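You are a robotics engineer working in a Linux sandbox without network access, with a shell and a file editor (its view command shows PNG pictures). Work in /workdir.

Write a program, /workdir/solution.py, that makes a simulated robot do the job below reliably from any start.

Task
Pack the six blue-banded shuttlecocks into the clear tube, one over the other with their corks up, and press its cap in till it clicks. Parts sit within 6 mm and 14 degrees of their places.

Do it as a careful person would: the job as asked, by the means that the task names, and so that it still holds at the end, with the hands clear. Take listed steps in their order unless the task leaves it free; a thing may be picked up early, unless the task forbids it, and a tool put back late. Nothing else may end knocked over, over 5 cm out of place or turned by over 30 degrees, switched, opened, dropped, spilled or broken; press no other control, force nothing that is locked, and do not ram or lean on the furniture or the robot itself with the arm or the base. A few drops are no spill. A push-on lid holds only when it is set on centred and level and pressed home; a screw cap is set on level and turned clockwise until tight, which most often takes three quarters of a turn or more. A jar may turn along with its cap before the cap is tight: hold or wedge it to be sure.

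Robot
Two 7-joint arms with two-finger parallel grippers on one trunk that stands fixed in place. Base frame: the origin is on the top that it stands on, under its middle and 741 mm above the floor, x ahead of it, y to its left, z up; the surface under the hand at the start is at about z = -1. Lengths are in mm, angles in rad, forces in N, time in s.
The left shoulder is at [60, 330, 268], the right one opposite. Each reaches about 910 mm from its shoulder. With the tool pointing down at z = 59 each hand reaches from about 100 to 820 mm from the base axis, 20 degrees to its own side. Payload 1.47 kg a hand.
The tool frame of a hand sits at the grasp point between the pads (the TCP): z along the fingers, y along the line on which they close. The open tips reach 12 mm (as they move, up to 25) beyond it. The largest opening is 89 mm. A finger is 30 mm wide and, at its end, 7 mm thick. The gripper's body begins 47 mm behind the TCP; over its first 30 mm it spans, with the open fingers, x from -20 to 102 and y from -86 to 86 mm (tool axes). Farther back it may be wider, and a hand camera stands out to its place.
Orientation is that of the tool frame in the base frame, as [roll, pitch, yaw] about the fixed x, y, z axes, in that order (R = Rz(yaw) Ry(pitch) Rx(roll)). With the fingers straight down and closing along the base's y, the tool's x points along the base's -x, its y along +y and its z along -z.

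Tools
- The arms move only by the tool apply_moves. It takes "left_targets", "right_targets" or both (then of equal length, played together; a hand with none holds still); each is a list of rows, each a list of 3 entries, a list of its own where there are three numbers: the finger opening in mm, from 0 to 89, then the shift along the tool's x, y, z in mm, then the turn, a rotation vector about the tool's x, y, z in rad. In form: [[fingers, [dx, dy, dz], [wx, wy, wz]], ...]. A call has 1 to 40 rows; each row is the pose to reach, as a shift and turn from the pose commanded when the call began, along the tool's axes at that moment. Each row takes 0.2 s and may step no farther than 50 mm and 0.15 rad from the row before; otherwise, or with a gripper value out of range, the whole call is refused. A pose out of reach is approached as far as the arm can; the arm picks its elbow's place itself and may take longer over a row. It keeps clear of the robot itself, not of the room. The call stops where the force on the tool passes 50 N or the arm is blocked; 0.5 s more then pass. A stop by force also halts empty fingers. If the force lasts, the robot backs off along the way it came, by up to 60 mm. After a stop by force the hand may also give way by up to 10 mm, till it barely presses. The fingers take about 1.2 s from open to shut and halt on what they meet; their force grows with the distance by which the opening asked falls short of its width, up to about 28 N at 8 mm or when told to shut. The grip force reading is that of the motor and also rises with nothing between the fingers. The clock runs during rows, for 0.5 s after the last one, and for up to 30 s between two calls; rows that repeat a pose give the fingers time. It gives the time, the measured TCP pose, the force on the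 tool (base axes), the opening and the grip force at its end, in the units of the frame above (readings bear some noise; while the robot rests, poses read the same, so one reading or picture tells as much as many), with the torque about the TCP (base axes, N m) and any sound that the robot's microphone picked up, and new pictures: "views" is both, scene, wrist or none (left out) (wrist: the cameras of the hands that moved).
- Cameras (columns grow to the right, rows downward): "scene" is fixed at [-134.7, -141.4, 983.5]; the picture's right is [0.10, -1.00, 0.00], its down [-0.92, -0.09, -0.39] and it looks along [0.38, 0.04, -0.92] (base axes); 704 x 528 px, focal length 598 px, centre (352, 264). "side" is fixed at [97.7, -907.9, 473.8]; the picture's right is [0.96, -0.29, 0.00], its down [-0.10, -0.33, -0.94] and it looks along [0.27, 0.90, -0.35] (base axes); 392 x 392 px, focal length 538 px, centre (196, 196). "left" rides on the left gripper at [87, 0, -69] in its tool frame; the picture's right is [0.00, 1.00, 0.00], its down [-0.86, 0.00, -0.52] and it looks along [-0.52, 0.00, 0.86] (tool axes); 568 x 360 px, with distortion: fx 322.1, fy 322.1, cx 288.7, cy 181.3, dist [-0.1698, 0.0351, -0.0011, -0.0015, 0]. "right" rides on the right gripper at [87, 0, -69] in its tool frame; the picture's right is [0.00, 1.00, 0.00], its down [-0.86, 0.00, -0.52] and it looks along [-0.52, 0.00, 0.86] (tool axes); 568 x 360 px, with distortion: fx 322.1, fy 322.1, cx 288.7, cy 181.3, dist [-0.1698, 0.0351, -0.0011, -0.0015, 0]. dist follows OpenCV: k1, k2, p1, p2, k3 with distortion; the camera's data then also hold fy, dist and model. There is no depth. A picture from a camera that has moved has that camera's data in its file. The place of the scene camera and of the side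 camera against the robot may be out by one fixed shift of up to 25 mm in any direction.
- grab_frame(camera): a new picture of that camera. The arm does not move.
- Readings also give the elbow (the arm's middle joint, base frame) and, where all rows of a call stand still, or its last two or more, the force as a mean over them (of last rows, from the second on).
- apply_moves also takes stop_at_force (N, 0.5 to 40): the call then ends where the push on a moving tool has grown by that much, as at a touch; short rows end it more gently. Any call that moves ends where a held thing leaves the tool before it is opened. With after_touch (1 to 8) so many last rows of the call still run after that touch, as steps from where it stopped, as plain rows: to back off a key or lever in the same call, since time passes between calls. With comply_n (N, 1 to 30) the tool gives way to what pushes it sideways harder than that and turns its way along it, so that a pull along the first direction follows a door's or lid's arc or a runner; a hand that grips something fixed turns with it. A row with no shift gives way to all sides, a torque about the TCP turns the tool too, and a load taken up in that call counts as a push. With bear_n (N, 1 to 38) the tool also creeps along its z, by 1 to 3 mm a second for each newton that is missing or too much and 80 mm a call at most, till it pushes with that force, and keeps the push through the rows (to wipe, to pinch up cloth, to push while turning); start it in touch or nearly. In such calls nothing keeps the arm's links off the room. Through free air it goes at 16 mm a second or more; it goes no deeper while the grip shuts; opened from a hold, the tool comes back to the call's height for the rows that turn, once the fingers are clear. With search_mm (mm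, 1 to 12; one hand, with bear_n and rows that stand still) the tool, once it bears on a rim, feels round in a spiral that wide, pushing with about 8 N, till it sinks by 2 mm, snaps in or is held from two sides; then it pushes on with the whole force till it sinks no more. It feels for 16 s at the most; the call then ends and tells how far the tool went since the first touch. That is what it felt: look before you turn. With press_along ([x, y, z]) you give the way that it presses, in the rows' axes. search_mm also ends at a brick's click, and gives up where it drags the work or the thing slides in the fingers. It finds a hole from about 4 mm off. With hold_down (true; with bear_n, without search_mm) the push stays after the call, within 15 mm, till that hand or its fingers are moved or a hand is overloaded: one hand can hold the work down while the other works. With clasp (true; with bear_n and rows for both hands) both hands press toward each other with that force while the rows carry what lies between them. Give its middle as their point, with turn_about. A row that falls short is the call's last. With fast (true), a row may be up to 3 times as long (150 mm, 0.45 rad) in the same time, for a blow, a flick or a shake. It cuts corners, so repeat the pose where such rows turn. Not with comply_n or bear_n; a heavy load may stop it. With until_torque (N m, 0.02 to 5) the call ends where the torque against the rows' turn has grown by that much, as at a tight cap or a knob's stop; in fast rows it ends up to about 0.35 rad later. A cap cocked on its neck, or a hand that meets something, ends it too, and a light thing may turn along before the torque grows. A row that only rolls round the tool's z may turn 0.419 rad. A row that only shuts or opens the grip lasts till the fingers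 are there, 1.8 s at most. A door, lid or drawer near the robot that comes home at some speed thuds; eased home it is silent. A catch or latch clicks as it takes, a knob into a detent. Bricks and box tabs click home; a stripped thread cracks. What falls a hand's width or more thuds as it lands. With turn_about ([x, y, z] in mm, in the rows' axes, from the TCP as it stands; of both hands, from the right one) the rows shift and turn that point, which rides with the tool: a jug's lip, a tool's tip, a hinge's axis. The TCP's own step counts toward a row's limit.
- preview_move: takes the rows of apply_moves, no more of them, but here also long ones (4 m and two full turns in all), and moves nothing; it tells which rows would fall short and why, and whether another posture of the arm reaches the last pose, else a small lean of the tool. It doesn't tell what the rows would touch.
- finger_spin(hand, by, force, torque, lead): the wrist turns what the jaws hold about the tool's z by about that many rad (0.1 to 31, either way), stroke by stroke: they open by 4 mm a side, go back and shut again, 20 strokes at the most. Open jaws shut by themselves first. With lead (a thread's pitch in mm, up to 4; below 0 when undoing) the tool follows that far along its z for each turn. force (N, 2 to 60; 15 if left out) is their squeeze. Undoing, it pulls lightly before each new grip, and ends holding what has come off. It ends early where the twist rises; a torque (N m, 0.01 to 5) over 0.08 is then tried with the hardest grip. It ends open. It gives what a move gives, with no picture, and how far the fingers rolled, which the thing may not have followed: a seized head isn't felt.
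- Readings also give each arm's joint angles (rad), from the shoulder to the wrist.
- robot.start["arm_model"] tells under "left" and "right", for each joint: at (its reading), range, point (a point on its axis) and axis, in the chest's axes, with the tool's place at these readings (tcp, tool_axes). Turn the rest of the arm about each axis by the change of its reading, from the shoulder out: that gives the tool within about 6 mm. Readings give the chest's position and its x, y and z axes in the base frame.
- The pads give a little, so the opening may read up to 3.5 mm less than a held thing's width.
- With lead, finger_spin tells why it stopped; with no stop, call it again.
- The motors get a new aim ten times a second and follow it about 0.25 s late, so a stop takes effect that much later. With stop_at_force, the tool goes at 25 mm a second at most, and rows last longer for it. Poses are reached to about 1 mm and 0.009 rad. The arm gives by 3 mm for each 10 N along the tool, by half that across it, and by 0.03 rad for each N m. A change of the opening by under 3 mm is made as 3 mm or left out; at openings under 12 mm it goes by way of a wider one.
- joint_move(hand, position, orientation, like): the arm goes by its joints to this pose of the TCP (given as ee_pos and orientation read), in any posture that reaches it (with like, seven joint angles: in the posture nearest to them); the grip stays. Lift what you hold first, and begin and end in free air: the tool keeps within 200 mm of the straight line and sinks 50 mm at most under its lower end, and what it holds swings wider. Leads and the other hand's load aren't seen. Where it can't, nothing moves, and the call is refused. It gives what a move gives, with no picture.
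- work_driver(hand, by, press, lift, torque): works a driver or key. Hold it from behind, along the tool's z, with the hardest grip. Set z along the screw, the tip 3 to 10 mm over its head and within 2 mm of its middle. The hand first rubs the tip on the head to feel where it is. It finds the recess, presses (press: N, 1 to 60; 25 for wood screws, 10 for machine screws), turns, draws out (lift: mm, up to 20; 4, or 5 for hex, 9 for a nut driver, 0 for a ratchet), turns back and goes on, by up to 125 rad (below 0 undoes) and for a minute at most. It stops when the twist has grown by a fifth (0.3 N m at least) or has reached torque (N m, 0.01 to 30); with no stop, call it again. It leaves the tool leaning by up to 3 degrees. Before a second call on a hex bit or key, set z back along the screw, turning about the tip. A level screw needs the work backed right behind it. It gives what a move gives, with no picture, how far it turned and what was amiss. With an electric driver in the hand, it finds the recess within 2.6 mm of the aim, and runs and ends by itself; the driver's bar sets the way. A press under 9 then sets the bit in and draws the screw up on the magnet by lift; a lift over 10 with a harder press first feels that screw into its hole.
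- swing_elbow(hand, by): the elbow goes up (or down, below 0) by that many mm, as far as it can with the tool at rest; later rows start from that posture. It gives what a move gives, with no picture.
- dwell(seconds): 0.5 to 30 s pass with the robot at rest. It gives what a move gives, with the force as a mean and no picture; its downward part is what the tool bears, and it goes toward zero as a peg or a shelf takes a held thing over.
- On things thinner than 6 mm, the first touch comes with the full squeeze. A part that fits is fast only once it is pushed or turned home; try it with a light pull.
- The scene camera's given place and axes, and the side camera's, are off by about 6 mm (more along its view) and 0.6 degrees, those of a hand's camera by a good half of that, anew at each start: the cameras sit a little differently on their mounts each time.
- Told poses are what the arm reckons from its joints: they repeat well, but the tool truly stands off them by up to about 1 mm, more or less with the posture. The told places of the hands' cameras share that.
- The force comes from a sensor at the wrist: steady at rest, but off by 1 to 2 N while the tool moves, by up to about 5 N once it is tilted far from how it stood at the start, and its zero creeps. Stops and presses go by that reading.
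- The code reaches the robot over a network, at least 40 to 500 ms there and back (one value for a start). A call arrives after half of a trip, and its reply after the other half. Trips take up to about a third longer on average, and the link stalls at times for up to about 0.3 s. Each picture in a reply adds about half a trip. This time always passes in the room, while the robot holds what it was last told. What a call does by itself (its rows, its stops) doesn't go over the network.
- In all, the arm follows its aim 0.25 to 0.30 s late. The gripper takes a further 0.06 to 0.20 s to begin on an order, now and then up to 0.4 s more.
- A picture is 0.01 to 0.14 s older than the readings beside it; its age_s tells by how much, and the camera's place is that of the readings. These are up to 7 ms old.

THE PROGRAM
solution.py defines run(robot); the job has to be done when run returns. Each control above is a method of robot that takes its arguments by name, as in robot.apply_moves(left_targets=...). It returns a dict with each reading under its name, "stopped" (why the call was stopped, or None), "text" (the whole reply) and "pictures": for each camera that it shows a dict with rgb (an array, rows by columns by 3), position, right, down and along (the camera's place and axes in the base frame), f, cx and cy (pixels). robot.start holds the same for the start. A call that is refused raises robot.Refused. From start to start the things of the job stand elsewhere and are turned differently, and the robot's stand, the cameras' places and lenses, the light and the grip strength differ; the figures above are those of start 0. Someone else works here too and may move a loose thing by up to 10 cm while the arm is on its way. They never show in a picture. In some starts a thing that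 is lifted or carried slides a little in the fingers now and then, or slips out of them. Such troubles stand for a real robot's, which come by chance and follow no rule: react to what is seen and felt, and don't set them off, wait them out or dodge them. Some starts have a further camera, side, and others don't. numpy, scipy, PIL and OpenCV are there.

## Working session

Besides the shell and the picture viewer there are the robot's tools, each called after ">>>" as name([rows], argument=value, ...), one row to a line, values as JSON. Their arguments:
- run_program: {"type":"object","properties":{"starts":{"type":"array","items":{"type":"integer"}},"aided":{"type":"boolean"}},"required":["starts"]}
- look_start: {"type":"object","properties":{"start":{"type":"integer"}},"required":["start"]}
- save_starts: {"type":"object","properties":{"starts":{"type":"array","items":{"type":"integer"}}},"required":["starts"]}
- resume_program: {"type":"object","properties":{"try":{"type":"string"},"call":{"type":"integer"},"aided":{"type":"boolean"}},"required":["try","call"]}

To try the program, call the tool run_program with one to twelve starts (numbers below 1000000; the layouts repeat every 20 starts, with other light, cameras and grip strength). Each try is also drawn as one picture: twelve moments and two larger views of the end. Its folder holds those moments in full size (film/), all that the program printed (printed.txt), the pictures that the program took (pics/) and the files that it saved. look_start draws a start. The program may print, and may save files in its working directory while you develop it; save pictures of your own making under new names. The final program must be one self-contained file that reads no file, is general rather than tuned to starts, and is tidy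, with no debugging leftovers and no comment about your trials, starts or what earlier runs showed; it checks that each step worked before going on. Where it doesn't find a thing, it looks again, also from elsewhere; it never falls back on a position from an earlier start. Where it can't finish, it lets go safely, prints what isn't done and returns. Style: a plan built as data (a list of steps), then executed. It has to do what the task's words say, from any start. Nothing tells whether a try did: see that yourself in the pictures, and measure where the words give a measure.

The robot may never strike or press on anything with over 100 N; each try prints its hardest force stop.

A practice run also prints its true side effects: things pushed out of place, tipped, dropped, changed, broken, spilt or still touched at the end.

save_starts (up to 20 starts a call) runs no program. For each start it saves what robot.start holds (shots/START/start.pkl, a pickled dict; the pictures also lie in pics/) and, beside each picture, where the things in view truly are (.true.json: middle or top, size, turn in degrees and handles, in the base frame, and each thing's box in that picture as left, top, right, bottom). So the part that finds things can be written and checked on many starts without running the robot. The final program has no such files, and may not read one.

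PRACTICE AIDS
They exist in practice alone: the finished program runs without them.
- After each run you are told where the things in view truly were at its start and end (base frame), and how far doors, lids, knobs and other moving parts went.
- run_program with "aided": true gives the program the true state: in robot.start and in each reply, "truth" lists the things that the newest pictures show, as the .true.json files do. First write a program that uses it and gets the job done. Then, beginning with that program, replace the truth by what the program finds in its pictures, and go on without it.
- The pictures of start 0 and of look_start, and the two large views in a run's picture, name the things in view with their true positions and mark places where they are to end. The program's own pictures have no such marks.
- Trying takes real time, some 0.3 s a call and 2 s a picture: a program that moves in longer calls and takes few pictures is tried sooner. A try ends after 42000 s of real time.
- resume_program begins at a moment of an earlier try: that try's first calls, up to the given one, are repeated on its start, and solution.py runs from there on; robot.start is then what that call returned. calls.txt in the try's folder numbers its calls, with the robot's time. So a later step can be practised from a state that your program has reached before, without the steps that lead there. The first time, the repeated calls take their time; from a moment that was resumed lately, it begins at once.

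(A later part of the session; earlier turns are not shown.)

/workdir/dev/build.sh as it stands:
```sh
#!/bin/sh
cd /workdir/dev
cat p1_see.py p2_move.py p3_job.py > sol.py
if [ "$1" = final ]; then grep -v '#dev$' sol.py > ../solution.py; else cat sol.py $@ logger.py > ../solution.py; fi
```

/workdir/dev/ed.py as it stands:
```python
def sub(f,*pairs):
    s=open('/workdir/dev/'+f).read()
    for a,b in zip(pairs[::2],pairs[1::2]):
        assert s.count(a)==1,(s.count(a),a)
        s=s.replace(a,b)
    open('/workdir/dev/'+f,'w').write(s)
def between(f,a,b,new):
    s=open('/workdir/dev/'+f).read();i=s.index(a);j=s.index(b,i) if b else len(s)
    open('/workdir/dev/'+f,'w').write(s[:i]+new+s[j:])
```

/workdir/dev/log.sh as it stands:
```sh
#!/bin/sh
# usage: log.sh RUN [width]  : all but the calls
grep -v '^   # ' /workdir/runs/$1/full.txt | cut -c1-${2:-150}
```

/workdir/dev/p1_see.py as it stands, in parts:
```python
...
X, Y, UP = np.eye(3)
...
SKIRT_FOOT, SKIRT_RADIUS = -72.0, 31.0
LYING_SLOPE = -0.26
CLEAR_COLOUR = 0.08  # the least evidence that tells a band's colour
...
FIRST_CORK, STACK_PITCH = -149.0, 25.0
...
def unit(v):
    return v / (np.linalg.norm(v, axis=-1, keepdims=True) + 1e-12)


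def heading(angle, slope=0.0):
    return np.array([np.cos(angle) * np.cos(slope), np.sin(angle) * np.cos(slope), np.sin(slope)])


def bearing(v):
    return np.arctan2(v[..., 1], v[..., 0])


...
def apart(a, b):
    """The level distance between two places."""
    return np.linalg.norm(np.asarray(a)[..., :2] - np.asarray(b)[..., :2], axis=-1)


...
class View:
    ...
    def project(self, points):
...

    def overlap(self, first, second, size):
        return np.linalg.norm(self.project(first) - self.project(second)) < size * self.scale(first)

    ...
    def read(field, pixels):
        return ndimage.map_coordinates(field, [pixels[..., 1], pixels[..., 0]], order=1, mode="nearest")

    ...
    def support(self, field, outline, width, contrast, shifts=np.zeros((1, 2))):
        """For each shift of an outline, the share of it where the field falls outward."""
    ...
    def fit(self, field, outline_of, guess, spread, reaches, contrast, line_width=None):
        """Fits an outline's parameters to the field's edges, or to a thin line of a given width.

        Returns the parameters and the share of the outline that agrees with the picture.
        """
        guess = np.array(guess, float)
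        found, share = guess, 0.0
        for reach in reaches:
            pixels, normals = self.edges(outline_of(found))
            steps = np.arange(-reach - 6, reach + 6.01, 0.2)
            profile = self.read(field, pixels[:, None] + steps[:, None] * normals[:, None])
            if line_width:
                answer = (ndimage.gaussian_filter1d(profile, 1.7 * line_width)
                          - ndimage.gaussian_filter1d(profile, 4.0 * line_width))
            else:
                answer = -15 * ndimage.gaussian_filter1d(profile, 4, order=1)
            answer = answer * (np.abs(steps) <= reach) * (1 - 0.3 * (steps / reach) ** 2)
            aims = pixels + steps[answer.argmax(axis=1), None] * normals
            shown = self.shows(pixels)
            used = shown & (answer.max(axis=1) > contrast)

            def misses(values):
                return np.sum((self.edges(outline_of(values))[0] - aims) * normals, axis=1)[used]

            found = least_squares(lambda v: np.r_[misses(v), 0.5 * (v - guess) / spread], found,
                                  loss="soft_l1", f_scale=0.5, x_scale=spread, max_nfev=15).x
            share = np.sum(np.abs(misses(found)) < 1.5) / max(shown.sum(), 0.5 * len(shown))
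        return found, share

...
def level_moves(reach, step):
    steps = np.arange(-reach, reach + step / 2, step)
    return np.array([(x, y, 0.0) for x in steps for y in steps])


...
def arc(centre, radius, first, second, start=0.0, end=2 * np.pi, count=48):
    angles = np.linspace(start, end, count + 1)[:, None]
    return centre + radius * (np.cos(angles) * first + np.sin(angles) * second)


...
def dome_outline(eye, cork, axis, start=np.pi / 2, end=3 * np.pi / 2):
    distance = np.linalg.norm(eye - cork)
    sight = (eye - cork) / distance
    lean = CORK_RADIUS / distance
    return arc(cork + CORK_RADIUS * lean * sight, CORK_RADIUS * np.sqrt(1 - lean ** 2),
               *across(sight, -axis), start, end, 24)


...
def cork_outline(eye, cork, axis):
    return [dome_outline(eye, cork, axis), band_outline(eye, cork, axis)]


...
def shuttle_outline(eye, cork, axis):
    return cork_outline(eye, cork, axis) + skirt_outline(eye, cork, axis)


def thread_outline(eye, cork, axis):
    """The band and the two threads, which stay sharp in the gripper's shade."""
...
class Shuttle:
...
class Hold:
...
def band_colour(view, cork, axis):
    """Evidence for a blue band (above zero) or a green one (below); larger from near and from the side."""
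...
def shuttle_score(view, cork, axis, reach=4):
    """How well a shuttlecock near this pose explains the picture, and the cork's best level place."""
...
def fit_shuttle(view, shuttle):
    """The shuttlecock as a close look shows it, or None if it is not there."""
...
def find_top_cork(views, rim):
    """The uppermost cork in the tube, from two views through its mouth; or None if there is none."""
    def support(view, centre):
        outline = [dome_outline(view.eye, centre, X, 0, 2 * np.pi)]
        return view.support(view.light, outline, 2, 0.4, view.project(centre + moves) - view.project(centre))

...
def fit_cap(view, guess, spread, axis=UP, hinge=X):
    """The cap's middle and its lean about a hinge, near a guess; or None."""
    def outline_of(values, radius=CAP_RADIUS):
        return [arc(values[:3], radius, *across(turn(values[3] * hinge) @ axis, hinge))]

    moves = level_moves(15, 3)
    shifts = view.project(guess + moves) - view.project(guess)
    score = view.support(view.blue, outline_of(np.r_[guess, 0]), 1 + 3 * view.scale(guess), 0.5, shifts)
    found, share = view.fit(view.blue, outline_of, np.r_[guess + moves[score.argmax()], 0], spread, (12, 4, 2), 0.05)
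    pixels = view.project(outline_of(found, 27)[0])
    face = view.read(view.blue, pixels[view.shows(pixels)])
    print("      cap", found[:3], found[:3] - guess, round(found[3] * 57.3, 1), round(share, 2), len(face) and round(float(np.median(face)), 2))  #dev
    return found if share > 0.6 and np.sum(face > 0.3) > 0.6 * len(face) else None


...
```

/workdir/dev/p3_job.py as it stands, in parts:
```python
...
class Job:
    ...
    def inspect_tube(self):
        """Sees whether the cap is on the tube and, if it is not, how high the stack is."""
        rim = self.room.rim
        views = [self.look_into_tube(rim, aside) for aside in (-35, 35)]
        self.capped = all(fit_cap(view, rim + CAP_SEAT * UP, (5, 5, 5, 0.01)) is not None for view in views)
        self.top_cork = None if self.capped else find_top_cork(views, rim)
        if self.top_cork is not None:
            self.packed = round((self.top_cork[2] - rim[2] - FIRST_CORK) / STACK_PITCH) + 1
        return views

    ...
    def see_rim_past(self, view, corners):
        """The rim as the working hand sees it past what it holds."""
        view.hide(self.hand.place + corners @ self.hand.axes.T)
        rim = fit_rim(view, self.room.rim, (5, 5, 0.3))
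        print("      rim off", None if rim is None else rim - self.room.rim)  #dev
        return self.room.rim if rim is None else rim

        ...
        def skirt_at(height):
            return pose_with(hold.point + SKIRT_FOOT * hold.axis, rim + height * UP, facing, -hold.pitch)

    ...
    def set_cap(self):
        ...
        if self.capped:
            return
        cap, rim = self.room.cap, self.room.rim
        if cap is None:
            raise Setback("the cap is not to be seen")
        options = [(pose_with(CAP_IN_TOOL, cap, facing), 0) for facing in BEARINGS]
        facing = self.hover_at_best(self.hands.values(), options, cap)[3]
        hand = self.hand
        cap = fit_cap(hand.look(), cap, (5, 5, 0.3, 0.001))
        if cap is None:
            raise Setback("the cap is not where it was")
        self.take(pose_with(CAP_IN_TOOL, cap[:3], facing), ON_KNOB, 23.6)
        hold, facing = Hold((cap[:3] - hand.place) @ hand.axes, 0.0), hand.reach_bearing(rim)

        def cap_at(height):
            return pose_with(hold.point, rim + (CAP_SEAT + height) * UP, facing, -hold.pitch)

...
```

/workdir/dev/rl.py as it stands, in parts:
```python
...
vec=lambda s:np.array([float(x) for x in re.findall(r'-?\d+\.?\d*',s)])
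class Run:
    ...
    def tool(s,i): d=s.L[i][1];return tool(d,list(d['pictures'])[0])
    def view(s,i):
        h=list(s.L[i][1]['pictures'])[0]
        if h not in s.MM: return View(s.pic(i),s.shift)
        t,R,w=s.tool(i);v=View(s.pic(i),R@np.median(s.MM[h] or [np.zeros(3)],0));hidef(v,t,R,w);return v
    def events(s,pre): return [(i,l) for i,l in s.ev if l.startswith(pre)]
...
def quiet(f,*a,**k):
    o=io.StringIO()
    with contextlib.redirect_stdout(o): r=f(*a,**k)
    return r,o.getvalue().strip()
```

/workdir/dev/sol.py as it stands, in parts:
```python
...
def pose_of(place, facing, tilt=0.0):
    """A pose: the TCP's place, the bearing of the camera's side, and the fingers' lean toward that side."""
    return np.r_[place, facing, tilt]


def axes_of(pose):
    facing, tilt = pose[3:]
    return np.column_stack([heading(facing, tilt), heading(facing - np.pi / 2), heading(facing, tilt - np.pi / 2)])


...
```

```bash
cd /workdir/dev; cat > t14.py <<'E'
from rl import *
def sweep(views,rim,sig,parts):
    cells=level_moves(34,.8);rr=np.linalg.norm(cells,axis=1)
    H=np.arange(-165,40,2.);s=0
    F=[v.light-cv2.GaussianBlur(v.light,(0,0),sig) for v in views]
    for z,a,b in parts:
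        P=[unit(v.read(f,v.project(rim+cells[(rr>=a)&(rr<b)]+(H[:,None,None]+z)*UP))) for v,f in zip(views,F)]
        s=s+np.sum(P[0]*P[1],1)
    k=s.argmax()
    return '%5d %.2f %.2f'%(H[k],s[k],s[np.abs(H-H[k])>13].max())
for st in sys.argv[1:]:
  r=Run(st)
  for i,l in r.events('top')[:7]:
    V=[r.view(i-1),r.view(i)]
    print(st[4:],i,'%5d'%vec(l)[2],'|',sweep(V,r.rim,3,[(0,0,15),(-72,24,34)]),'|',sweep(V,r.rim,2,[(0,0,15),(-72,24,34)]),'|',sweep(V,r.rim,3,[(0,0,14),(-72,26,33)]),l[-12:])
E
python t14.py 012_start0 012_start1 012_start2 012_start4
```

```text
start0 7   -89 |  -145 0.58 0.36 |  -147 0.57 0.30 |  -143 0.74 0.43  [-57. -40.]
start0 11  -146 |  -151 1.28 0.84 |  -151 1.07 0.53 |  -149 1.40 1.01 93 [54. 54.]
start0 15  -122 |  -123 0.97 0.81 |  -125 0.77 0.60 |  -123 1.11 0.88 94 [62. 60.]
start0 19   -77 |  -105 1.10 0.58 |  -105 0.98 0.32 |  -105 1.25 0.73 63 [23. 29.]
start0 23   -56 |   -85 0.48 0.24 |   -83 0.42 0.15 |   -83 0.57 0.42 48 [24. 30.]
start0 27   -50 |   -51 0.60 0.26 |   -53 0.47 0.21 |   -51 0.81 0.41 71 [72. 74.]
start0 33   -47 |   -47 0.64 0.18 |   -49 0.45 0.15 |   -51 0.78 0.33 71 [73. 73.]
start1 7    25 |  -139 0.42 0.41 |  -145 0.45 0.27 |   -73 0.40 0.39  [-59. -28.]
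start1 11  -143 |  -149 0.94 0.63 |  -149 0.73 0.32 |  -149 1.02 0.64 95 [49. 47.]
start1 15  -119 |  -115 1.08 0.83 |  -115 0.82 0.62 |  -117 1.20 0.93 96 [55. 58.]
start1 21   -95 |   -99 1.11 0.73 |  -101 0.88 0.47 |   -99 1.26 0.80 86 [54. 57.]
start1 25   -74 |   -75 0.82 0.53 |   -77 0.69 0.36 |   -75 0.98 0.60 .7 [72. 74.]
start1 29   -50 |   -51 0.78 0.27 |   -53 0.66 0.20 |   -51 0.87 0.47 74 [71. 76.]
start1 35   -26 |   -27 0.52 0.21 |   -27 0.41 0.12 |   -23 0.53 0.17 68 [72. 74.]
start2 7     4 |  -133 0.44 0.33 |  -145 0.36 0.32 |  -135 0.56 0.34  [-33. -48.]
start2 11  -140 |  -145 1.24 0.90 |  -145 1.04 0.55 |  -145 1.39 1.04 95 [48. 51.]
start2 15  -122 |  -121 0.98 0.87 |  -123 0.72 0.61 |  -119 1.06 0.85 .9 [57. 59.]
start2 19   -98 |   -97 1.39 0.76 |   -97 1.24 0.51 |   -97 1.45 0.78 78 [55. 60.]
start2 23   -74 |   -73 0.95 0.42 |   -73 0.79 0.28 |   -73 1.10 0.54 68 [70. 71.]
start2 27   -44 |   -47 0.76 0.26 |   -47 0.64 0.22 |   -49 1.04 0.39 62 [71. 72.]
start2 31   -23 |   -23 0.64 0.23 |   -23 0.56 0.17 |   -23 0.74 0.33 57 [71. 71.]
start4 7     7 |  -133 0.64 0.35 |  -135 0.60 0.27 |  -131 0.67 0.29  [-22. -46.]
start4 11  -146 |  -147 1.02 0.68 |  -147 0.73 0.29 |  -147 1.15 0.83 93 [58. 57.]
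start4 15  -116 |  -115 0.88 0.57 |  -115 0.59 0.34 |  -117 0.97 0.52 89 [62. 60.]
start4 19   -95 |   -99 1.10 0.54 |   -99 0.87 0.39 |   -99 1.16 0.57 83 [58. 62.]
start4 23   -77 |   -77 0.82 0.49 |   -79 0.64 0.35 |   -75 1.00 0.57 76 [74. 77.]
start4 30   -74 |   -77 0.79 0.53 |   -77 0.64 0.34 |   -75 0.89 0.60 72 [72. 77.]
start4 37   -77 |   -77 0.76 0.47 |   -77 0.61 0.26 |   -75 0.86 0.49 76 [73. 76.]
```

```bash
cd /workdir/dev; cat > t14.py <<'E'
from rl import *
def smooth(views,rim):
    moves=level_moves(12,1);Z=np.arange(-164,40,2);A=[]
    def ring(v,c,r):
        return v.read(v.light,v.project(arc(c,r,X,Y,count=64)[1:])+(v.project(c+moves)-v.project(c))[:,None])
    def tang(a):
        return np.minimum(np.abs(a-ndimage.uniform_filter1d(a,5,axis=1,mode='wrap'))/.03,1).mean(1)
    for z in Z:
        c=rim+z*UP;row=[]
        for v in views:
            sh=v.project(c+moves)-v.project(c)
            row.append([tang(ring(v,c-5*UP,15))-tang(ring(v,c-5*UP,11.3)),
              tang(ring(v,c-5*UP,14))-tang(ring(v,c-5*UP,11.6)),
              v.support(v.light,[dome_outline(v.eye,c,X,0,2*np.pi)],2,.4,sh),
              v.support(v.light,cork_outline(v.eye,c,UP),1.2,.15,sh),
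              v.support(v.light,cork_outline(v.eye,c,UP),1,.3,sh)])
        A.append(np.mean(row,0))
    A=np.array(A);out=[]
    for w in ([0,1,0,0,0],[0,0,0,1,0],[1,0,1,0,0],[0,1,0,.5,0],[0,1,0,0,1]):
        s=np.einsum('zkm,k->zm',A,w).max(1);k=s.argmax();out.append('%5d %.2f %.2f'%(Z[k],s[k],s[np.abs(Z-Z[k])>13].max()))
    return ' |'.join(out)
for st in sys.argv[1:]:
  r=Run(st)
  for i,l in r.events('top')[:8]:
    V=[r.view(i-1),r.view(i)]
    print(st[9:],'%2d %5d'%(i,vec(l)[2]),'|',smooth(V,r.rim))
E
python t14.py 012_start0 012_start1 012_start2 012_start4
```

```text
0  7   -89 |    14 0.25 0.23 |  -88 0.44 0.36 |  -88 0.48 0.45 |  -62 0.36 0.34 |  -64 0.44 0.40
0 11  -146 |  -152 0.52 0.38 | -148 1.00 0.99 | -146 1.54 1.49 | -152 1.02 0.87 | -152 1.35 1.07
0 15  -122 |  -114 0.48 0.47 | -128 1.00 0.99 | -126 1.50 1.44 | -122 0.98 0.89 | -126 1.21 1.12
0 19   -77 |   -98 0.52 0.42 | -106 0.82 0.78 |  -98 1.19 1.14 | -100 0.91 0.76 | -100 0.96 0.84
0 23   -56 |   -76 0.51 0.40 |  -44 0.68 0.65 |  -74 0.99 0.93 |  -74 0.76 0.66 |  -74 0.75 0.73
0 27   -50 |   -46 0.59 0.40 |  -52 0.94 0.80 |  -48 1.42 1.05 |  -46 1.04 0.75 |  -48 1.13 0.83
0 33   -47 |   -42 0.62 0.48 |  -48 0.94 0.74 |  -46 1.40 1.12 |  -48 1.07 0.68 |  -48 1.17 0.75
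0 37   -26 |   -22 0.58 0.37 |  -26 0.92 0.67 |  -24 1.32 0.85 |  -24 1.02 0.60 |  -24 1.15 0.64
1  7    25 |  -150 0.24 0.24 |  -96 0.37 0.36 |  -96 0.53 0.49 | -118 0.37 0.36 | -102 0.42 0.42
1 11  -143 |  -148 0.47 0.36 | -146 1.00 0.99 | -154 1.48 1.35 | -148 0.96 0.85 | -148 1.34 1.06
1 15  -119 |  -120 0.48 0.48 | -124 1.00 0.98 | -120 1.55 1.47 | -120 0.98 0.91 | -124 1.31 1.14
1 21   -95 |   -88 0.46 0.42 |  -98 0.99 0.91 | -100 1.37 1.24 |  -98 0.94 0.81 |  -98 1.20 0.97
1 25   -74 |   -70 0.51 0.38 |  -78 0.94 0.85 |  -76 1.29 1.16 |  -74 0.96 0.80 |  -74 1.03 0.87
1 29   -50 |   -42 0.55 0.40 |  -50 0.94 0.78 |  -48 1.37 1.04 |  -44 0.97 0.77 |  -46 1.12 0.80
1 35   -26 |   -18 0.57 0.39 |  -26 0.92 0.69 |  -26 1.31 0.87 |  -24 0.99 0.60 |  -24 1.16 0.65
1 41   -26 |   -24 0.57 0.35 |  -28 0.94 0.64 |  -26 1.33 0.84 |  -24 1.02 0.65 |  -24 1.21 0.70
2  7     4 |  -138 0.21 0.21 |  -88 0.39 0.36 |  -82 0.48 0.40 |  -86 0.38 0.33 |  -86 0.44 0.36
2 11  -140 |  -146 0.43 0.36 | -150 1.00 1.00 | -144 1.47 1.42 | -146 0.93 0.85 | -146 1.27 1.07
2 15  -122 |  -118 0.43 0.36 | -114 1.00 0.99 | -122 1.42 1.27 | -118 0.93 0.83 | -120 1.14 0.91
2 19   -98 |   -94 0.37 0.33 | -100 0.97 0.92 |  -98 1.27 1.09 |  -94 0.85 0.73 |  -94 0.99 0.82
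2 23   -74 |   -70 0.43 0.35 |  -76 0.93 0.85 |  -74 1.20 1.03 |  -70 0.87 0.72 |  -72 0.95 0.82
2 27   -44 |   -42 0.50 0.40 |  -52 0.87 0.81 |  -44 1.26 1.00 |  -44 0.93 0.74 |  -42 0.96 0.76
2 31   -23 |   -20 0.51 0.34 |  -24 0.85 0.62 |  -20 1.14 0.80 |  -22 0.92 0.62 |  -22 1.00 0.64
2 37   -26 |   -22 0.51 0.35 |  -24 0.83 0.65 |  -28 1.14 0.87 |  -24 0.93 0.58 |  -24 0.99 0.61
4  7     7 |    28 0.25 0.24 |  -90 0.39 0.35 |  -96 0.48 0.44 |  -88 0.36 0.35 |  -60 0.43 0.41
4 11  -146 |  -152 0.55 0.41 | -148 0.99 0.97 | -148 1.51 1.41 | -152 1.03 0.84 | -152 1.34 1.06
4 15  -116 |  -126 0.58 0.40 | -132 0.99 0.98 | -124 1.56 1.38 | -126 1.07 0.86 | -124 1.38 1.05
4 19   -95 |   -98 0.61 0.39 |  -94 0.98 0.94 | -100 1.52 1.20 |  -98 1.08 0.82 | -100 1.35 0.94
4 23   -77 |   -72 0.55 0.41 |  -76 0.97 0.85 |  -74 1.41 1.15 |  -74 1.02 0.76 |  -76 1.14 0.91
4 30   -74 |   -70 0.56 0.41 |  -76 0.94 0.85 |  -74 1.34 1.16 |  -72 1.00 0.75 |  -74 1.08 0.93
4 37   -77 |   -74 0.52 0.41 |  -74 0.94 0.84 |  -76 1.34 1.23 |  -74 0.99 0.79 |  -74 1.11 0.90
4 44   -77 |   -68 0.54 0.44 |  -74 0.94 0.84 |  -76 1.40 1.26 |  -74 1.00 0.84 |  -76 1.14 0.97
```

```bash
cd /workdir/dev; python - <<'E'
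from ed import *
between('p1_see.py','def find_top_cork','def fit_cap','''def find_top_cork(views, rim):
    """The uppermost cork in the tube, a smooth disc in a wreath of ribs, from two views; or None."""
    def likeness(view, cork):
        shifts = view.project(cork + moves) - view.project(cork)
        rings = np.array([view.project(arc(cork - 5 * UP, radius, X, Y, count=64)[1:]) for radius in (14.0, 11.6)])
        light = view.read(view.light, rings[:, None] + shifts[:, None])
        ripple = np.abs(light - ndimage.uniform_filter1d(light, 5, mode="wrap"))
        outside, inside = np.minimum(ripple / 0.03, 1).mean(axis=-1)
        return outside - inside + 0.5 * view.support(view.light, cork_outline(view.eye, cork, UP), 1.2, 0.15, shifts)

    moves = level_moves(12, 1)
    centres = rim + np.arange(FIRST_CORK - 9, 40, 3)[:, None] * UP
    scores = np.mean([[likeness(view, centre) for centre in centres] for view in views], axis=0)
    level, move = np.unravel_index(scores.argmax(), scores.shape)
    print("      top", centres[level] + moves[move] - rim, round(scores.max(), 2))  #dev
    return centres[level] + moves[move] if scores.max() > 0.55 else None


''')
between('p1_see.py','def fit_shuttle','def fit_held_shuttle','''def fit_shuttle(view, shuttle):
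    """The shuttlecock as a close look shows it, or None if it is not there."""
    def posed(values):
        return view.eye, values[:3], UP if shuttle.stands else heading(*values[3:])

    spread = (5, 5, 0.1, 0.2, 0.02)
    guess = np.r_[shuttle_score(view, shuttle.cork, shuttle.axis, reach=16)[1], bearing(shuttle.axis), LYING_SLOPE]
    if not shuttle.stands:
        guess, _ = view.fit(view.light, lambda v: shuttle_outline(*posed(v)), guess, spread, (14, 6, 3), 0.05)
        spread = (5, 5, 0.1, 0.02, 0.02)
    guess, _ = view.fit(view.light, lambda v: cork_outline(*posed(v)), guess, spread, (8, 3), 0.05)
    found, _ = view.fit(view.light, lambda v: [dome_outline(*posed(v))] + thread_outline(*posed(v)), guess, spread,
                        (3, 2), 0.05)
    _, cork, axis = posed(found)
    blueness = band_colour(view, cork, axis)
    threaded = view.support(view.light, thread_outline(*posed(found)), 1.5, 0.1)[0]
    print("      fit", cork, cork - shuttle.cork, np.round([bearing(axis), threaded, blueness], 2).tolist())  #dev
    return Shuttle(cork, axis, blueness) if threaded > 0.35 and abs(blueness) > CLEAR_COLOUR else None


''')
E
cat > t15.py <<'E'
from rl import *
rng=np.random.default_rng(0)
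for st in sys.argv[1:]:
  r=Run(st)
  for i,l in r.events('fit')[:6]:
    c=vec(l)[:3];v=r.view(i);g=c-vec(l)[3:6]
    s,o=quiet(fit_shuttle,v,Shuttle(g,UP))
    errs=[];neg=[]
    for k in range(6):
        q,_=quiet(fit_shuttle,v,Shuttle(np.r_[c[:2],g[2]]+13*heading(k),UP));errs.append(np.nan if q is None else apart(q.cork,s.cork))
        q,oo=quiet(fit_shuttle,v,Shuttle(np.r_[c[:2],g[2]]+38*heading(k),UP));neg.append(vec(oo)[-2] if q is None else 100+apart(q.cork,s.cork))
    print(st[9:],i,(s.cork-c)@r.tool(i)[1],o[-13:],np.round(errs,1),np.array(neg))
E
python t15.py 012_start0 012_start1 012_start2 012_start4
```

```text
0 8 [-0.47  0.03  0.59] 0, 0.6, 0.35] [ 0.  0. nan  0.  0.  0.] [0.04 0.02 0.06 0.05 0.   0.05]
0 12 [-0.45  0.03  0.33] , 0.71, 0.37] [0. 0. 0. 0. 0. 0.] [0.01 0.17 0.06 0.06 0.04 0.09]
0 16 [-0.22 -0.05  0.04] , 0.42, 0.35] [0. 0. 0. 0. 0. 0.] [-0.01  0.05 -0.01  0.03  0.02  0.04]
0 20 [-0.28  0.04  0.13] , 0.73, 0.37] [0. 0. 0. 0. 0. 0.] [0.08 0.11 0.06 0.01 0.   0.07]
0 24 [-0.44  0.03  0.68] , 0.64, 0.33] [0. 0. 0. 0. 0. 0.] [0.04 0.03 0.02 0.03 0.02 0.04]
0 34 [-0.42  0.09  0.67] , 0.72, 0.34] [0. 0. 0. 0. 0. 0.] [0.11 0.06 0.03 0.13 0.06 0.1 ]
1 8 [-0.24  0.13  0.19] , 0.76, 0.48] [0. 0. 0. 0. 0. 0.] [ 0.04  0.28  0.17  0.22 -0.01  0.04]
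1 12 [ 0.07 -0.09 -0.27] 0, 0.8, 0.49] [0. 0. 0. 0. 0. 0.] [0.23 0.07 0.17 0.17 0.39 0.09]
1 16 [-0.16 -0.05  0.1 ] , 0.72, 0.36] [0. 0. 0. 0. 0. 0.] [0.03 0.06 0.07 0.15 0.1  0.09]
1 22 [-0.29  0.11  0.33] , 0.68, 0.37] [0. 0. 0. 0. 0. 0.] [ 0.04  0.05  0.07  0.18 -0.03  0.03]
1 26 [-0.35 -0.02  0.21] , 0.81, 0.36] [0. 0. 0. 0. 0. 0.] [0.13 0.04 0.04 0.06 0.01 0.09]
1 30 [-0.44  0.    0.36] , 0.78, 0.37] [0. 0. 0. 0. 0. 0.] [0.07 0.22 0.07 0.14 0.29 0.09]
2 8 [-0.6   0.05  0.75] , 0.66, 0.28] [0. 0. 0. 0. 0. 0.] [0.02 0.02 0.06 0.08 0.06 0.11]
2 12 [-0.43 -0.01  0.52] 0, 0.8, 0.28] [0. 0. 0. 0. 0. 0.] [0.08 0.07 0.05 0.01 0.04 0.29]
2 16 [-1.06 -0.08  1.22] , 0.81, 0.44] [0.  0.  0.  0.  0.1 0. ] [ 0.08  0.07  0.08  0.1   0.01 -0.01]
2 20 [-0.62  0.04  0.88] , 0.66, 0.29] [0. 0. 0. 0. 0. 0.] [0.06 0.06 0.04 0.15 0.09 0.07]
2 24 [-0.7  -0.    1.05] , 0.67, 0.28] [0. 0. 0. 0. 0. 0.] [0.02 0.05 0.08 0.02 0.13 0.02]
2 28 [-0.33  0.01  0.42] 0, 0.68, 0.3] [0. 0. 0. 0. 0. 0.] [0.14 0.05 0.03 0.12 0.02 0.05]
4 8 [ 0.11 -0.02 -0.14] , 0.54, 0.51] [0. 0. 0. 0. 0. 0.] [0.01 0.31 0.13 0.12 0.14 0.06]
4 12 [-0.02 -0.03  0.01] , 0.71, 0.41] [0. 0. 0. 0. 0. 0.] [0.03 0.01 0.07 0.   0.02 0.04]
4 16 [-0.06 -0.    0.02] , 0.82, 0.41] [0. 0. 0. 0. 0. 0.] [ 0.06  0.07  0.06  0.1   0.06 -0.02]
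4 20 [-0.    0.08 -0.05] 0, 0.62, 0.4] [0. 0. 0. 0. 0. 0.] [ 0.07  0.06 -0.    0.1   0.04  0.09]
4 24 [ 0.03 -0.11  0.06] , 0.68, 0.41] [0. 0. 0. 0. 0. 0.] [0.09 0.   0.08 0.09 0.03 0.07]
4 31 [-0.07 -0.07  0.08] 0, 0.71, 0.4] [0. 0. 0. 0. 0. 0.] [0.1  0.04 0.04 0.04 0.08 0.07]
```

```bash
cd /workdir/dev; python - <<'E'
from ed import *
sub('p1_see.py','''        guess = np.array(guess, float)
        found, share = guess, 0.0
''','''        guess, spread = np.array(guess, float), np.array(spread, float)
        found, change, share = guess, np.zeros(len(guess)), 0.0
''','''            found = least_squares(lambda v: np.r_[misses(v), 0.5 * (v - guess) / spread], found,
                                  loss="soft_l1", f_scale=0.5, x_scale=spread, max_nfev=15).x
''','''            change = least_squares(lambda c: np.r_[misses(guess + spread * c), 0.5 * c], change,
                                   loss="soft_l1", f_scale=0.5, max_nfev=15).x
            found = guess + spread * change
''','''    spread = (5, 5, 0.1, 0.2, 0.02)
    guess = np.r_[shuttle_score(view, shuttle.cork, shuttle.axis, reach=16)[1], bearing(shuttle.axis), LYING_SLOPE]
    if not shuttle.stands:
        guess, _ = view.fit(view.light, lambda v: shuttle_outline(*posed(v)), guess, spread, (14, 6, 3), 0.05)
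        spread = (5, 5, 0.1, 0.02, 0.02)
    guess, _ = view.fit(view.light, lambda v: cork_outline(*posed(v)), guess, spread, (8, 3), 0.05)
''','''    guess, spread = np.r_[shuttle.cork, bearing(shuttle.axis), LYING_SLOPE], (5, 5, 0, 0.02, 0)
    if shuttle.stands:
        moves = level_moves(18, 1)
        head = [dome_outline(*posed(guess))[::2]] + thread_outline(*posed(guess))[:2]
        guess[:3] += moves[view.support(view.light, head, 2.5, 0.7, view.shifts(shuttle.cork, moves)).argmax()]
    else:
        guess[:3] = shuttle_score(view, shuttle.cork, shuttle.axis, reach=16)[1]
        guess, _ = view.fit(view.light, lambda v: shuttle_outline(*posed(v)), guess, (5, 5, 0, 0.2, 0), (14, 6, 3), 0.05)
    guess, _ = view.fit(view.light, lambda v: cork_outline(*posed(v)), guess, spread, (5, 3), 0.05)
''','''    def overlap(self''','''    def shifts(self, point, moves):
        """How far a point's picture goes for each of its moves."""
        return self.project(point + moves) - self.project(point)

    def overlap(self''',
'''    shifts = view.project(cork + moves) - view.project(cork)
    head =''','''    shifts = view.shifts(cork, moves)
    head =''',
'        shifts = view.project(cork + moves) - view.project(cork)\n','        shifts = view.shifts(cork, moves)\n',
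'    shifts = view.project(guess + moves) - view.project(guess)\n','    shifts = view.shifts(guess, moves)\n',
'threaded > 0.35','threaded > 0.3')
sub('p3_job.py','(5, 5, 0.3))','(5, 5, 0))','(5, 5, 0.3, 0.001)','(5, 5, 0, 0)','(5, 5, 5, 0.01)','(5, 5, 5, 0)')
E
python t15.py 012_start0 012_start4 | cut -c1-120
cat > probe.py <<'E'


def probe(hand, skirt_at, hold, rim, facing):
    A = axes_of(pose_of(rim, facing)); out = []
    for d in (A[:, 0], -A[:, 0], A[:, 1], -A[:, 1]):
        p = skirt_at(-10); p[:3] += 6 * d
        r = hand.move(p, step=.25, stop_at_force=.8)
        out.append((hand.place + hand.axes @ (hold.point + SKIRT_FOOT * hold.axis) - rim) @ d)
        hand.move(skirt_at(-10), step=.5)
    out = np.array(out)
    print("      probe", hand.side, out, 'mid', (out[::2] - out[1::2]) / 2, 'half', (out[::2] + out[1::2]) / 2, round(hold.pitch * 57.3, 1), round(hold.skew * 57.3, 1))
E
./build.sh probe.py
```

```text
0 8 [-0.53  0.02  0.7 ] , 0.61, 0.35] [0. 0. 0. 0. 0. 0.] [0.05 0.2  0.07 0.04 0.03 0.07]
0 12 [-0.39  0.02  0.2 ] 0, 0.7, 0.37] [0. 0. 0. 0. 0. 0.] [0.08 0.11 0.09 0.09 0.17 0.16]
0 16 [-0.25 -0.05  0.1 ] , 0.42, 0.35] [0. 0. 0. 0. 0. 0.] [0.09 0.03 0.07 0.1  0.05 0.08]
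0 20 [-0.26  0.04  0.1 ] , 0.73, 0.37] [0. 0. 0. 0. 0. 0.] [0.1  0.04 0.08 0.12 0.12 0.1 ]
0 24 [-0.5   0.03  0.8 ] , 0.64, 0.33] [0. 0. 0. 0. 0. 0.] [0.05 0.05 0.17 0.09 0.01 0.1 ]
0 34 [-0.48  0.11  0.8 ] , 0.72, 0.34] [0. 0. 0. 0. 0. 0.] [0.17 0.2  0.06 0.11 0.02 0.11]
4 8 [ 0.16 -0.01 -0.25] , 0.54, 0.51] [0. 0. 0. 0. 0. 0.] [0.21 0.21 0.12 0.08 0.16 0.07]
4 12 [-0.01 -0.03 -0.  ] , 0.71, 0.41] [0. 0. 0. 0. 0. 0.] [0.07 0.01 0.07 0.01 0.   0.18]
4 16 [-0.05 -0.   -0.  ] , 0.82, 0.41] [0. 0. 0. 0. 0. 0.] [0.11 0.19 0.12 0.1  0.3  0.06]
4 20 [ 0.02  0.07 -0.1 ] 0, 0.62, 0.4] [0. 0. 0. 0. 0. 0.] [0.07 0.07 0.05 0.11 0.11 0.08]
4 24 [ 0.01 -0.12  0.1 ] , 0.68, 0.41] [0. 0. 0. 0. 0. 0.] [0.1  0.13 0.06 0.11 0.04 0.07]
4 31 [-0.08 -0.07  0.1 ] 0, 0.71, 0.4] [0. 0. 0. 0. 0. 0.] [0.11 0.19 0.09 0.1  0.04 0.07]
```

>>> run_program(starts=[1,3,4,5,6,7], aided=true)

```text
start 1: the program ran to its end; ended at 585 s after 254 calls; force stops 0; side effects: none; picture: runs/013_start1/film.png
truly, at the start (base frame, mm): 
truly, at the end (base frame, mm): blue-banded shuttlecock middle [310.0, -138.0, 79.0], turned -151.0 degrees; blue-banded shuttlecock middle [316.0, -141.0, 179.0], turned -69.0 degrees; blue-banded shuttlecock middle [312.0, -139.0, 129.0], turned 11.0 degrees; blue-banded shuttlecock middle [310.0, -138.0, 104.0], turned 62.0 degrees; blue-banded shuttlecock middle [309.0, -137.0, 54.0], turned -119.0 degrees; blue-banded shuttlecock middle [315.0, -140.0, 154.0], turned -53.0 degrees; blue tube cap middle [310.0, -138.0, 241.0], turned 127.0 degrees; bare shuttlecock head middle [416.0, 402.0, 53.0], turned -103.0 degrees; spoilt feather middle [394.0, -625.0, 16.0], turned -103.0 degrees; spoilt feather middle [417.0, -635.0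, 16.0], turned -100.0 degrees; waste tray middle [422.0, -647.0, 27.0], turned -103.0 degrees; flight feather middle [352.0, 306.0, 37.0], turned -13.0 degrees; spoilt feather middle [432.0, -643.0, 16.0], turned -103.0 degrees; green-banded shuttlecock middle [176.0, -338.0, 42.0], turned 132.0 degrees; flight feather middle [412.0, 293.0, 37.0], turned -13.0 degrees; spoilt feather middle [454.0, -652.0, 16.0], turned -100.0 degrees
set the cap on the tube: stopped in row 6 (left hand): the held thing left the tool; the commanded pose is now the measured one
Done: the shuttlecocks are packed and the cap has clicked home.

start 3: the program ran to its end; ended at 602 s after 234 calls; force stops 0; side effects: none; picture: runs/013_start3/film.png
truly, at the start (base frame, mm): 
truly, at the end (base frame, mm): blue-banded shuttlecock middle [343.0, 34.0, 174.0], turned -69.0 degrees; blue-banded shuttlecock middle [342.0, 33.0, 149.0], turned -19.0 degrees; blue-banded shuttlecock middle [342.0, 31.0, 124.0], turned -4.0 degrees; blue-banded shuttlecock middle [342.0, 26.0, 74.0], turned 87.0 degrees; blue-banded shuttlecock middle [342.0, 26.0, 50.0], turned -157.0 degrees; blue-banded shuttlecock middle [342.0, 28.0, 99.0], turned -94.0 degrees; blue tube cap middle [341.0, 28.0, 236.0], turned 166.0 degrees; leaflet middle [479.0, 603.0, 128.0], turned -82.0 degrees; flight feather middle [278.0, 467.0, 32.0], turned 8.0 degrees; bare shuttlecock head middle [243.0, 569.0, 48.0], turned -82.0 degrees; flight feather middle [282.0, 435.0, 32.0], turned 8.0 degrees; flight feather middle [288.0, 403.0, 32.0], turned 8.0 degrees; flight feather middle [218.0, 457.0, 32.0], turned 8.0 degrees; flight feather middle [223.0, 425.0, 32.0], turned 8.0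 degrees; flight feather middle [291.0, 371.0, 32.0], turned 8.0 degrees; flight feather middle [228.0, 395.0, 32.0], turned 8.0 degrees
pack shuttlecock 4: the stack has not grown
Done: the shuttlecocks are packed and the cap has clicked home.

start 4: the program ran to its end; ended at 549 s after 213 calls; force stops 0; side effects: none; picture: runs/013_start4/film.png
truly, at the start (base frame, mm): 
truly, at the end (base frame, mm): blue-banded shuttlecock middle [377.0, -76.0, 95.0], turned -80.0 degrees; blue-banded shuttlecock middle [381.0, -73.0, 170.0], turned -69.0 degrees; blue-banded shuttlecock middle [380.0, -73.0, 145.0], turned 28.0 degrees; blue-banded shuttlecock middle [376.0, -77.0, 70.0], turned 130.0 degrees; blue-banded shuttlecock middle [375.0, -76.0, 45.0], turned -101.0 degrees; blue-banded shuttlecock middle [378.0, -74.0, 120.0], turned -62.0 degrees; blue tube cap middle [376.0, -76.0, 232.0], turned -148.0 degrees; leaflet middle [451.0, 511.0, 124.0], turned -76.0 degrees; bare shuttlecock head middle [220.0, 452.0, 44.0], turned -76.0 degrees; flight feather middle [266.0, 354.0, 28.0], turned 14.0 degrees; green-banded shuttlecock middle [349.0, -315.0, 33.0], turned 159.0 degrees; flight feather middle [273.0, 323.0, 28.0], turned 14.0 degrees; flight feather middle [207.0, 338.0, 28.0], turned 14.0 degrees; flight feather middle [282.0, 292.0, 28.0], turned 14.0 degrees
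Done: the shuttlecocks are packed and the cap has clicked home.

start 5: the program ran to its end; ended at 514 s after 213 calls; force stops 0; side effects: none; picture: runs/013_start5/film.png
truly, at the start (base frame, mm): 
truly, at the end (base frame, mm): blue-banded shuttlecock middle [341.0, -150.0, 78.0], turned -142.0 degrees; blue-banded shuttlecock middle [341.0, -150.0, 153.0], turned -93.0 degrees; blue-banded shuttlecock middle [341.0, -150.0, 178.0], turned 34.0 degrees; blue-banded shuttlecock middle [341.0, -148.0, 103.0], turned 38.0 degrees; blue-banded shuttlecock middle [340.0, -150.0, 53.0], turned -135.0 degrees; blue-banded shuttlecock middle [341.0, -149.0, 128.0], turned -93.0 degrees; blue tube cap middle [341.0, -149.0, 239.0], turned 37.0 degrees; bare shuttlecock head middle [368.0, 401.0, 52.0], turned -95.0 degrees; green-banded shuttlecock middle [236.0, -366.0, 41.0], turned 140.0 degrees; flight feather middle [318.0, 297.0, 36.0], turned -5.0 degrees; flight feather middle [379.0, 293.0, 36.0], turned -5.0 degrees; spoilt feather middle [494.0, -619.0, 15.0], turned -95.0 degrees
Done: the shuttlecocks are packed and the cap has clicked home.

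start 6: the program ran to its end; ended at 919 s after 445 calls; force stops 0; side effects: none; picture: runs/013_start6/film.png
truly, at the start (base frame, mm): 
truly, at the end (base frame, mm): blue-banded shuttlecock middle [290.0, -170.0, 71.0], turned -132.0 degrees; blue-banded shuttlecock middle [277.0, -172.0, 170.0], turned -101.0 degrees; blue-banded shuttlecock middle [280.0, -171.0, 145.0], turned 22.0 degrees; blue-banded shuttlecock middle [289.0, -170.0, 96.0], turned 78.0 degrees; blue-banded shuttlecock middle [290.0, -170.0, 46.0], turned -140.0 degrees; blue-banded shuttlecock middle [286.0, -171.0, 120.0], turned -98.0 degrees; blue tube cap middle [109.0, -25.0, 5.0], turned 43.0 degrees; bare shuttlecock head middle [392.0, 370.0, 44.0], turned -103.0 degrees; spoilt feather middle [378.0, -657.0, 8.0], turned -103.0 degrees; green-banded shuttlecock middle [158.0, -371.0, 34.0], turned 132.0 degrees; leaflet middle [464.0, -268.0, 124.0], turned -104.0 degrees; waste tray middle [407.0, -679.0, 19.0], turned -103.0 degrees; spoilt feather middle [401.0, -666.0, 8.0], turned -100.0 degrees
pack shuttlecock 1: the skirt catches on the rim
pack shuttlecock 1: the skirt catches on the rim
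pack shuttlecock 4: the skirt catches on the rim
pack shuttlecock 5: the stack has not grown
pack shuttlecock 6: the stack has not grown
set the cap on the tube: no hand has room to get there
set the cap on the tube: no hand has room to get there
set the cap on the tube: no hand has room to get there
set the cap on the tube: no hand has room to get there
set the cap on the tube: no hand has room to get there
Not done: set the cap on the tube; press the cap in; take the hands away

start 7: the program ran to its end; ended at 522 s after 227 calls; force stops 0; side effects: none; picture: runs/013_start7/film.png
truly, at the start (base frame, mm): 
truly, at the end (base frame, mm): blue-banded shuttlecock middle [270.0, -138.0, 94.0], turned -47.0 degrees; blue-banded shuttlecock middle [270.0, -136.0, 144.0], turned -69.0 degrees; blue-banded shuttlecock middle [270.0, -138.0, 119.0], turned 38.0 degrees; blue-banded shuttlecock middle [271.0, -138.0, 69.0], turned 47.0 degrees; blue-banded shuttlecock middle [271.0, -138.0, 45.0], turned -62.0 degrees; blue-banded shuttlecock middle [270.0, -136.0, 169.0], turned -46.0 degrees; blue tube cap middle [270.0, -138.0, 231.0], turned 87.0 degrees; leaflet middle [486.0, 413.0, 123.0], turned -90.0 degrees; bare shuttlecock head middle [247.0, 411.0, 43.0], turned -90.0 degrees; green-banded shuttlecock middle [186.0, -364.0, 33.0], turned 145.0 degrees; flight feather middle [268.0, 305.0, 27.0], turned 0.0 degrees
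Done: the shuttlecocks are packed and the cap has clicked home.
```

```bash
cd /workdir/dev; for s in 1 3 4 5 6 7; do echo S$s; ./log.sh 013_start$s 110 | grep -E 'probe|top|^pack|^set|^press|entry.* [0-7]\.[0-9 ]\]|entry.*-[0-7]\.[0-9 ]\]' | uniq | cut -c7-; done | cut -c1-90
```

```text
S1
top [ -4.  -1. -98.] 0.39
probe right [5.7 6.2 5.7 5.3] mid [-0.2  0.2] half [5.9 5.5] 14.7 -0.8
top [  -1.    2. -149.] 0.95
probe right [5.4 6.7 6.4 5.2] mid [-0.6  0.6] half [6.  5.8] -0.7 0.2
top [   0.    2. -125.] 0.93
probe right [5.8 4.2 4.7 5.5] mid [ 0.8 -0.4] half [5.  5.1] 25.8 -0.4
top [  2.  -2. -92.] 0.97
probe right [5.3 5.  6.8 4.8] mid [0.2 1. ] half [5.2 5.8] -0.1 0.2
top [  1.   0. -68.] 0.95
probe right [5.3 6.1 6.  5.8] mid [-0.4  0.1] half [5.7 5.9] -0.7 -0.1
top [  4.  -1. -53.] 1.0
entry 0.0 [ 0.9 -0.6  1.2]
entry 2.0 [ 0.2 -0.2  1.3]
probe right [5.8 5.  5.6 5.3] mid [0.4 0.2] half [5.4 5.5] 0.0 0.3
top [  2.   0. -23.] 0.94
top [  2.   0. -23.] 0.98
e cap on the tube: stopped in row 6 (left hand): the held thing left the tool; the command
top [  2.   0. -20.] 0.99
S3
top [ 12. -12.  10.] 0.43
probe right [5.2 5.8 5.4 5.3] mid [-0.3  0. ] half [5.5 5.4] -0.1 0.8
top [   0.    1. -146.] 1.07
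probe right [5.1 5.6 6.3 5. ] mid [-0.3  0.7] half [5.3 5.7] 0.2 0.5
top [  -1.    1. -122.] 1.03
probe right [4.6 5.7 5.8 4.9] mid [-0.6  0.5] half [5.1 5.3] 0.1 0.3
top [  0.   1. -98.] 1.09
probe left [5.1 6.  6.9 4.4] mid [-0.5  1.2] half [5.6 5.7] 0.2 -0.4
top [ 11. -12. -50.] 0.52
huttlecock 4: the stack has not grown
top [  4. -12. -95.] 0.5
probe right [2.7 5.3 5.7 5.1] mid [-1.3  0.3] half [4.  5.4] 14.5 -0.2
top [  2.   8. -44.] 1.0
probe right [4.9 5.5 6.1 4.6] mid [-0.3  0.8] half [5.2 5.4] 0.2 0.6
top [  2.   7. -23.] 1.06
top [  2.   7. -23.] 1.0
S4
top [  1.  -5. -62.] 0.35
probe right [5.1 4.8 4.8 5.1] mid [ 0.1 -0.1] half [4.9 5. ] 14.6 0.5
top [  -1.    0. -146.] 1.06
probe right [5.6 6.4 5.3 5.4] mid [-0.4 -0. ] half [6.  5.4] 0.1 0.2
top [  -3.    0. -122.] 0.97
probe right [5.6 5.9 5.4 5.9] mid [-0.1 -0.3] half [5.8 5.6] 0.3 0.0
top [  0.   0. -98.] 1.04
probe right [6.2 5.4 4.7 6.1] mid [ 0.4 -0.7] half [5.8 5.4] -0.1 0.1
top [  0.   1. -74.] 1.02
probe right [5.6 5.5 6.  5. ] mid [0.  0.5] half [5.5 5.5] 0.2 0.3
top [  1.   3. -50.] 1.05
probe right [5.5 5.3 5.8 6.2] mid [ 0.1 -0.2] half [5.4 6. ] 0.4 -0.0
top [  3.   3. -23.] 1.1
top [  4.   3. -23.] 1.09
S5
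top [   4.    3. -101.] 0.33
probe right [5.7 5.9 6.3 5.8] mid [-0.1  0.2] half [5.8 6. ] -0.7 0.5
top [  -2.   -2. -149.] 0.99
probe right [5.7 6.5 5.6 5.9] mid [-0.4 -0.2] half [6.1 5.8] -0.2 0.8
top [  -2.   -4. -122.] 0.93
probe right [5.6 5.5 5.1 4.9] mid [0.1 0.1] half [5.5 5. ] 14.8 0.2
top [ -1.   2. -98.] 0.9
probe right [6.  6.2 3.2 5.4] mid [-0.1 -1.1] half [6.1 4.3] -0.1 0.7
top [  0.   8. -71.] 0.82
probe right [4.8 6.7 5.3 5.7] mid [-0.9 -0.2] half [5.8 5.5] 0.2 0.6
top [  0.   0. -50.] 0.95
probe right [5.  0.9 6.  1. ] mid [2.  2.5] half [3.  3.5] -0.1 0.5
top [  0.   0. -23.] 0.93
top [  0.   0. -20.] 0.91
S6
top [ -1.   2. -86.] 0.35
entry 0.0 [-0.  -0.2 -0.9]
entry 2.0 [0.2 0.9 1.3]
entry -2.0 [ 0.6 -0.4  2.9]
entry 4.0 [ 0.8 -0.6  0.7]
entry -4.0 [-0.1  0.1  0.1]
huttlecock 1: the skirt catches on the rim
top [ -2.   2. -83.] 0.35
entry 0.0 [ 0.7 -0.3  1.8]
entry 2.0 [0.9 0.5 1.4]
entry -2.0 [ 0.4 -0.6  2.9]
entry 4.0 [ 0.1 -0.6  1.1]
entry -4.0 [ 0.5 -0.5 -1.8]
huttlecock 1: the skirt catches on the rim
top [ -2.   1. -83.] 0.37
entry 0.0 [ 0.2 -0.6  1.1]
probe right [4.3 5.3 4.1 1.1] mid [-0.5  1.5] half [4.8 2.6] 14.7 -1.2
top [   1.    0. -146.] 1.11
probe right [5.1 5.9 4.6 5. ] mid [-0.4 -0.2] half [5.5 4.8] -0.2 0.5
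top [  -1.    2. -125.] 0.99
probe right [5.8 6.  5.7 5.7] mid [-0.1  0. ] half [5.9 5.7] 26.0 -0.1
top [  0.   0. -95.] 1.0
entry 0.0 [ 0.3  0.1 -1.1]
entry 2.0 [0.5 0.7 1.3]
entry -2.0 [-0.3  0.4 -1. ]
entry 4.0 [-0.   0.3  0.7]
entry -4.0 [ 0.1 -0.4 -1. ]
huttlecock 4: the skirt catches on the rim
top [  -1.    1. -101.] 1.0
entry 0.0 [0.2 0.  0. ]
entry 2.0 [0.3 0.4 2. ]
probe right [5.2 4.8 4.9 6.1] mid [ 0.2 -0.6] half [5.  5.5] 12.1 -0.5
top [ -1.   0. -74.] 1.01
probe right [1.7 5.1 6.7 5. ] mid [-1.7  0.9] half [3.4 5.9] -0.4 0.6
top [ -9. -12. -83.] 0.4
huttlecock 5: the stack has not grown
top [ -7.  -2. -56.] 0.41
probe right [4.8 5.6 4.1 5.3] mid [-0.4 -0.6] half [5.2 4.7] -0.6 0.4
top [  8.   4. -29.] 0.42
huttlecock 6: the stack has not grown
top [  4.   7. -38.] 0.41
top [  8.   4. -26.] 0.39
e cap on the tube: no hand has room to get there
top [  4.   8. -38.] 0.38
e cap on the tube: no hand has room to get there
top [  8.   4. -29.] 0.39
e cap on the tube: no hand has room to get there
top [  5.   7. -41.] 0.41
e cap on the tube: no hand has room to get there
top [  5.   7. -41.] 0.39
e cap on the tube: no hand has room to get there
S7
top [ -3.  -2. -95.] 0.33
probe right [5.7 6.  0.7 2.7] mid [-0.2 -1. ] half [5.8 1.7] 26.8 0.2
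top [   1.    1. -152.] 1.02
probe right [5.9 5.2 5.2 6.3] mid [ 0.3 -0.5] half [5.5 5.8] 27.1 -0.1
top [   1.    1. -122.] 1.01
probe right [5.2 5.8 6.2 5.7] mid [-0.3  0.2] half [5.5 5.9] -0.4 0.4
top [  0.   0. -95.] 0.88
probe right [5.3 6.1 4.4 5.6] mid [-0.4 -0.6] half [5.7 5. ] -0.3 0.4
top [ -1.   1. -74.] 0.97
probe right [5.4 5.8 6.7 5. ] mid [-0.2  0.8] half [5.6 5.9] 0.3 0.8
top [ -2.   3. -50.] 1.05
entry 0.0 [0.5 0.7 1.4]
probe right [4.5 4.7 3.6 7.1] mid [-0.1 -1.7] half [4.6 5.3] 16.0 -1.1
top [ -1.   3. -23.] 0.99
top [  0.   3. -23.] 0.99
```

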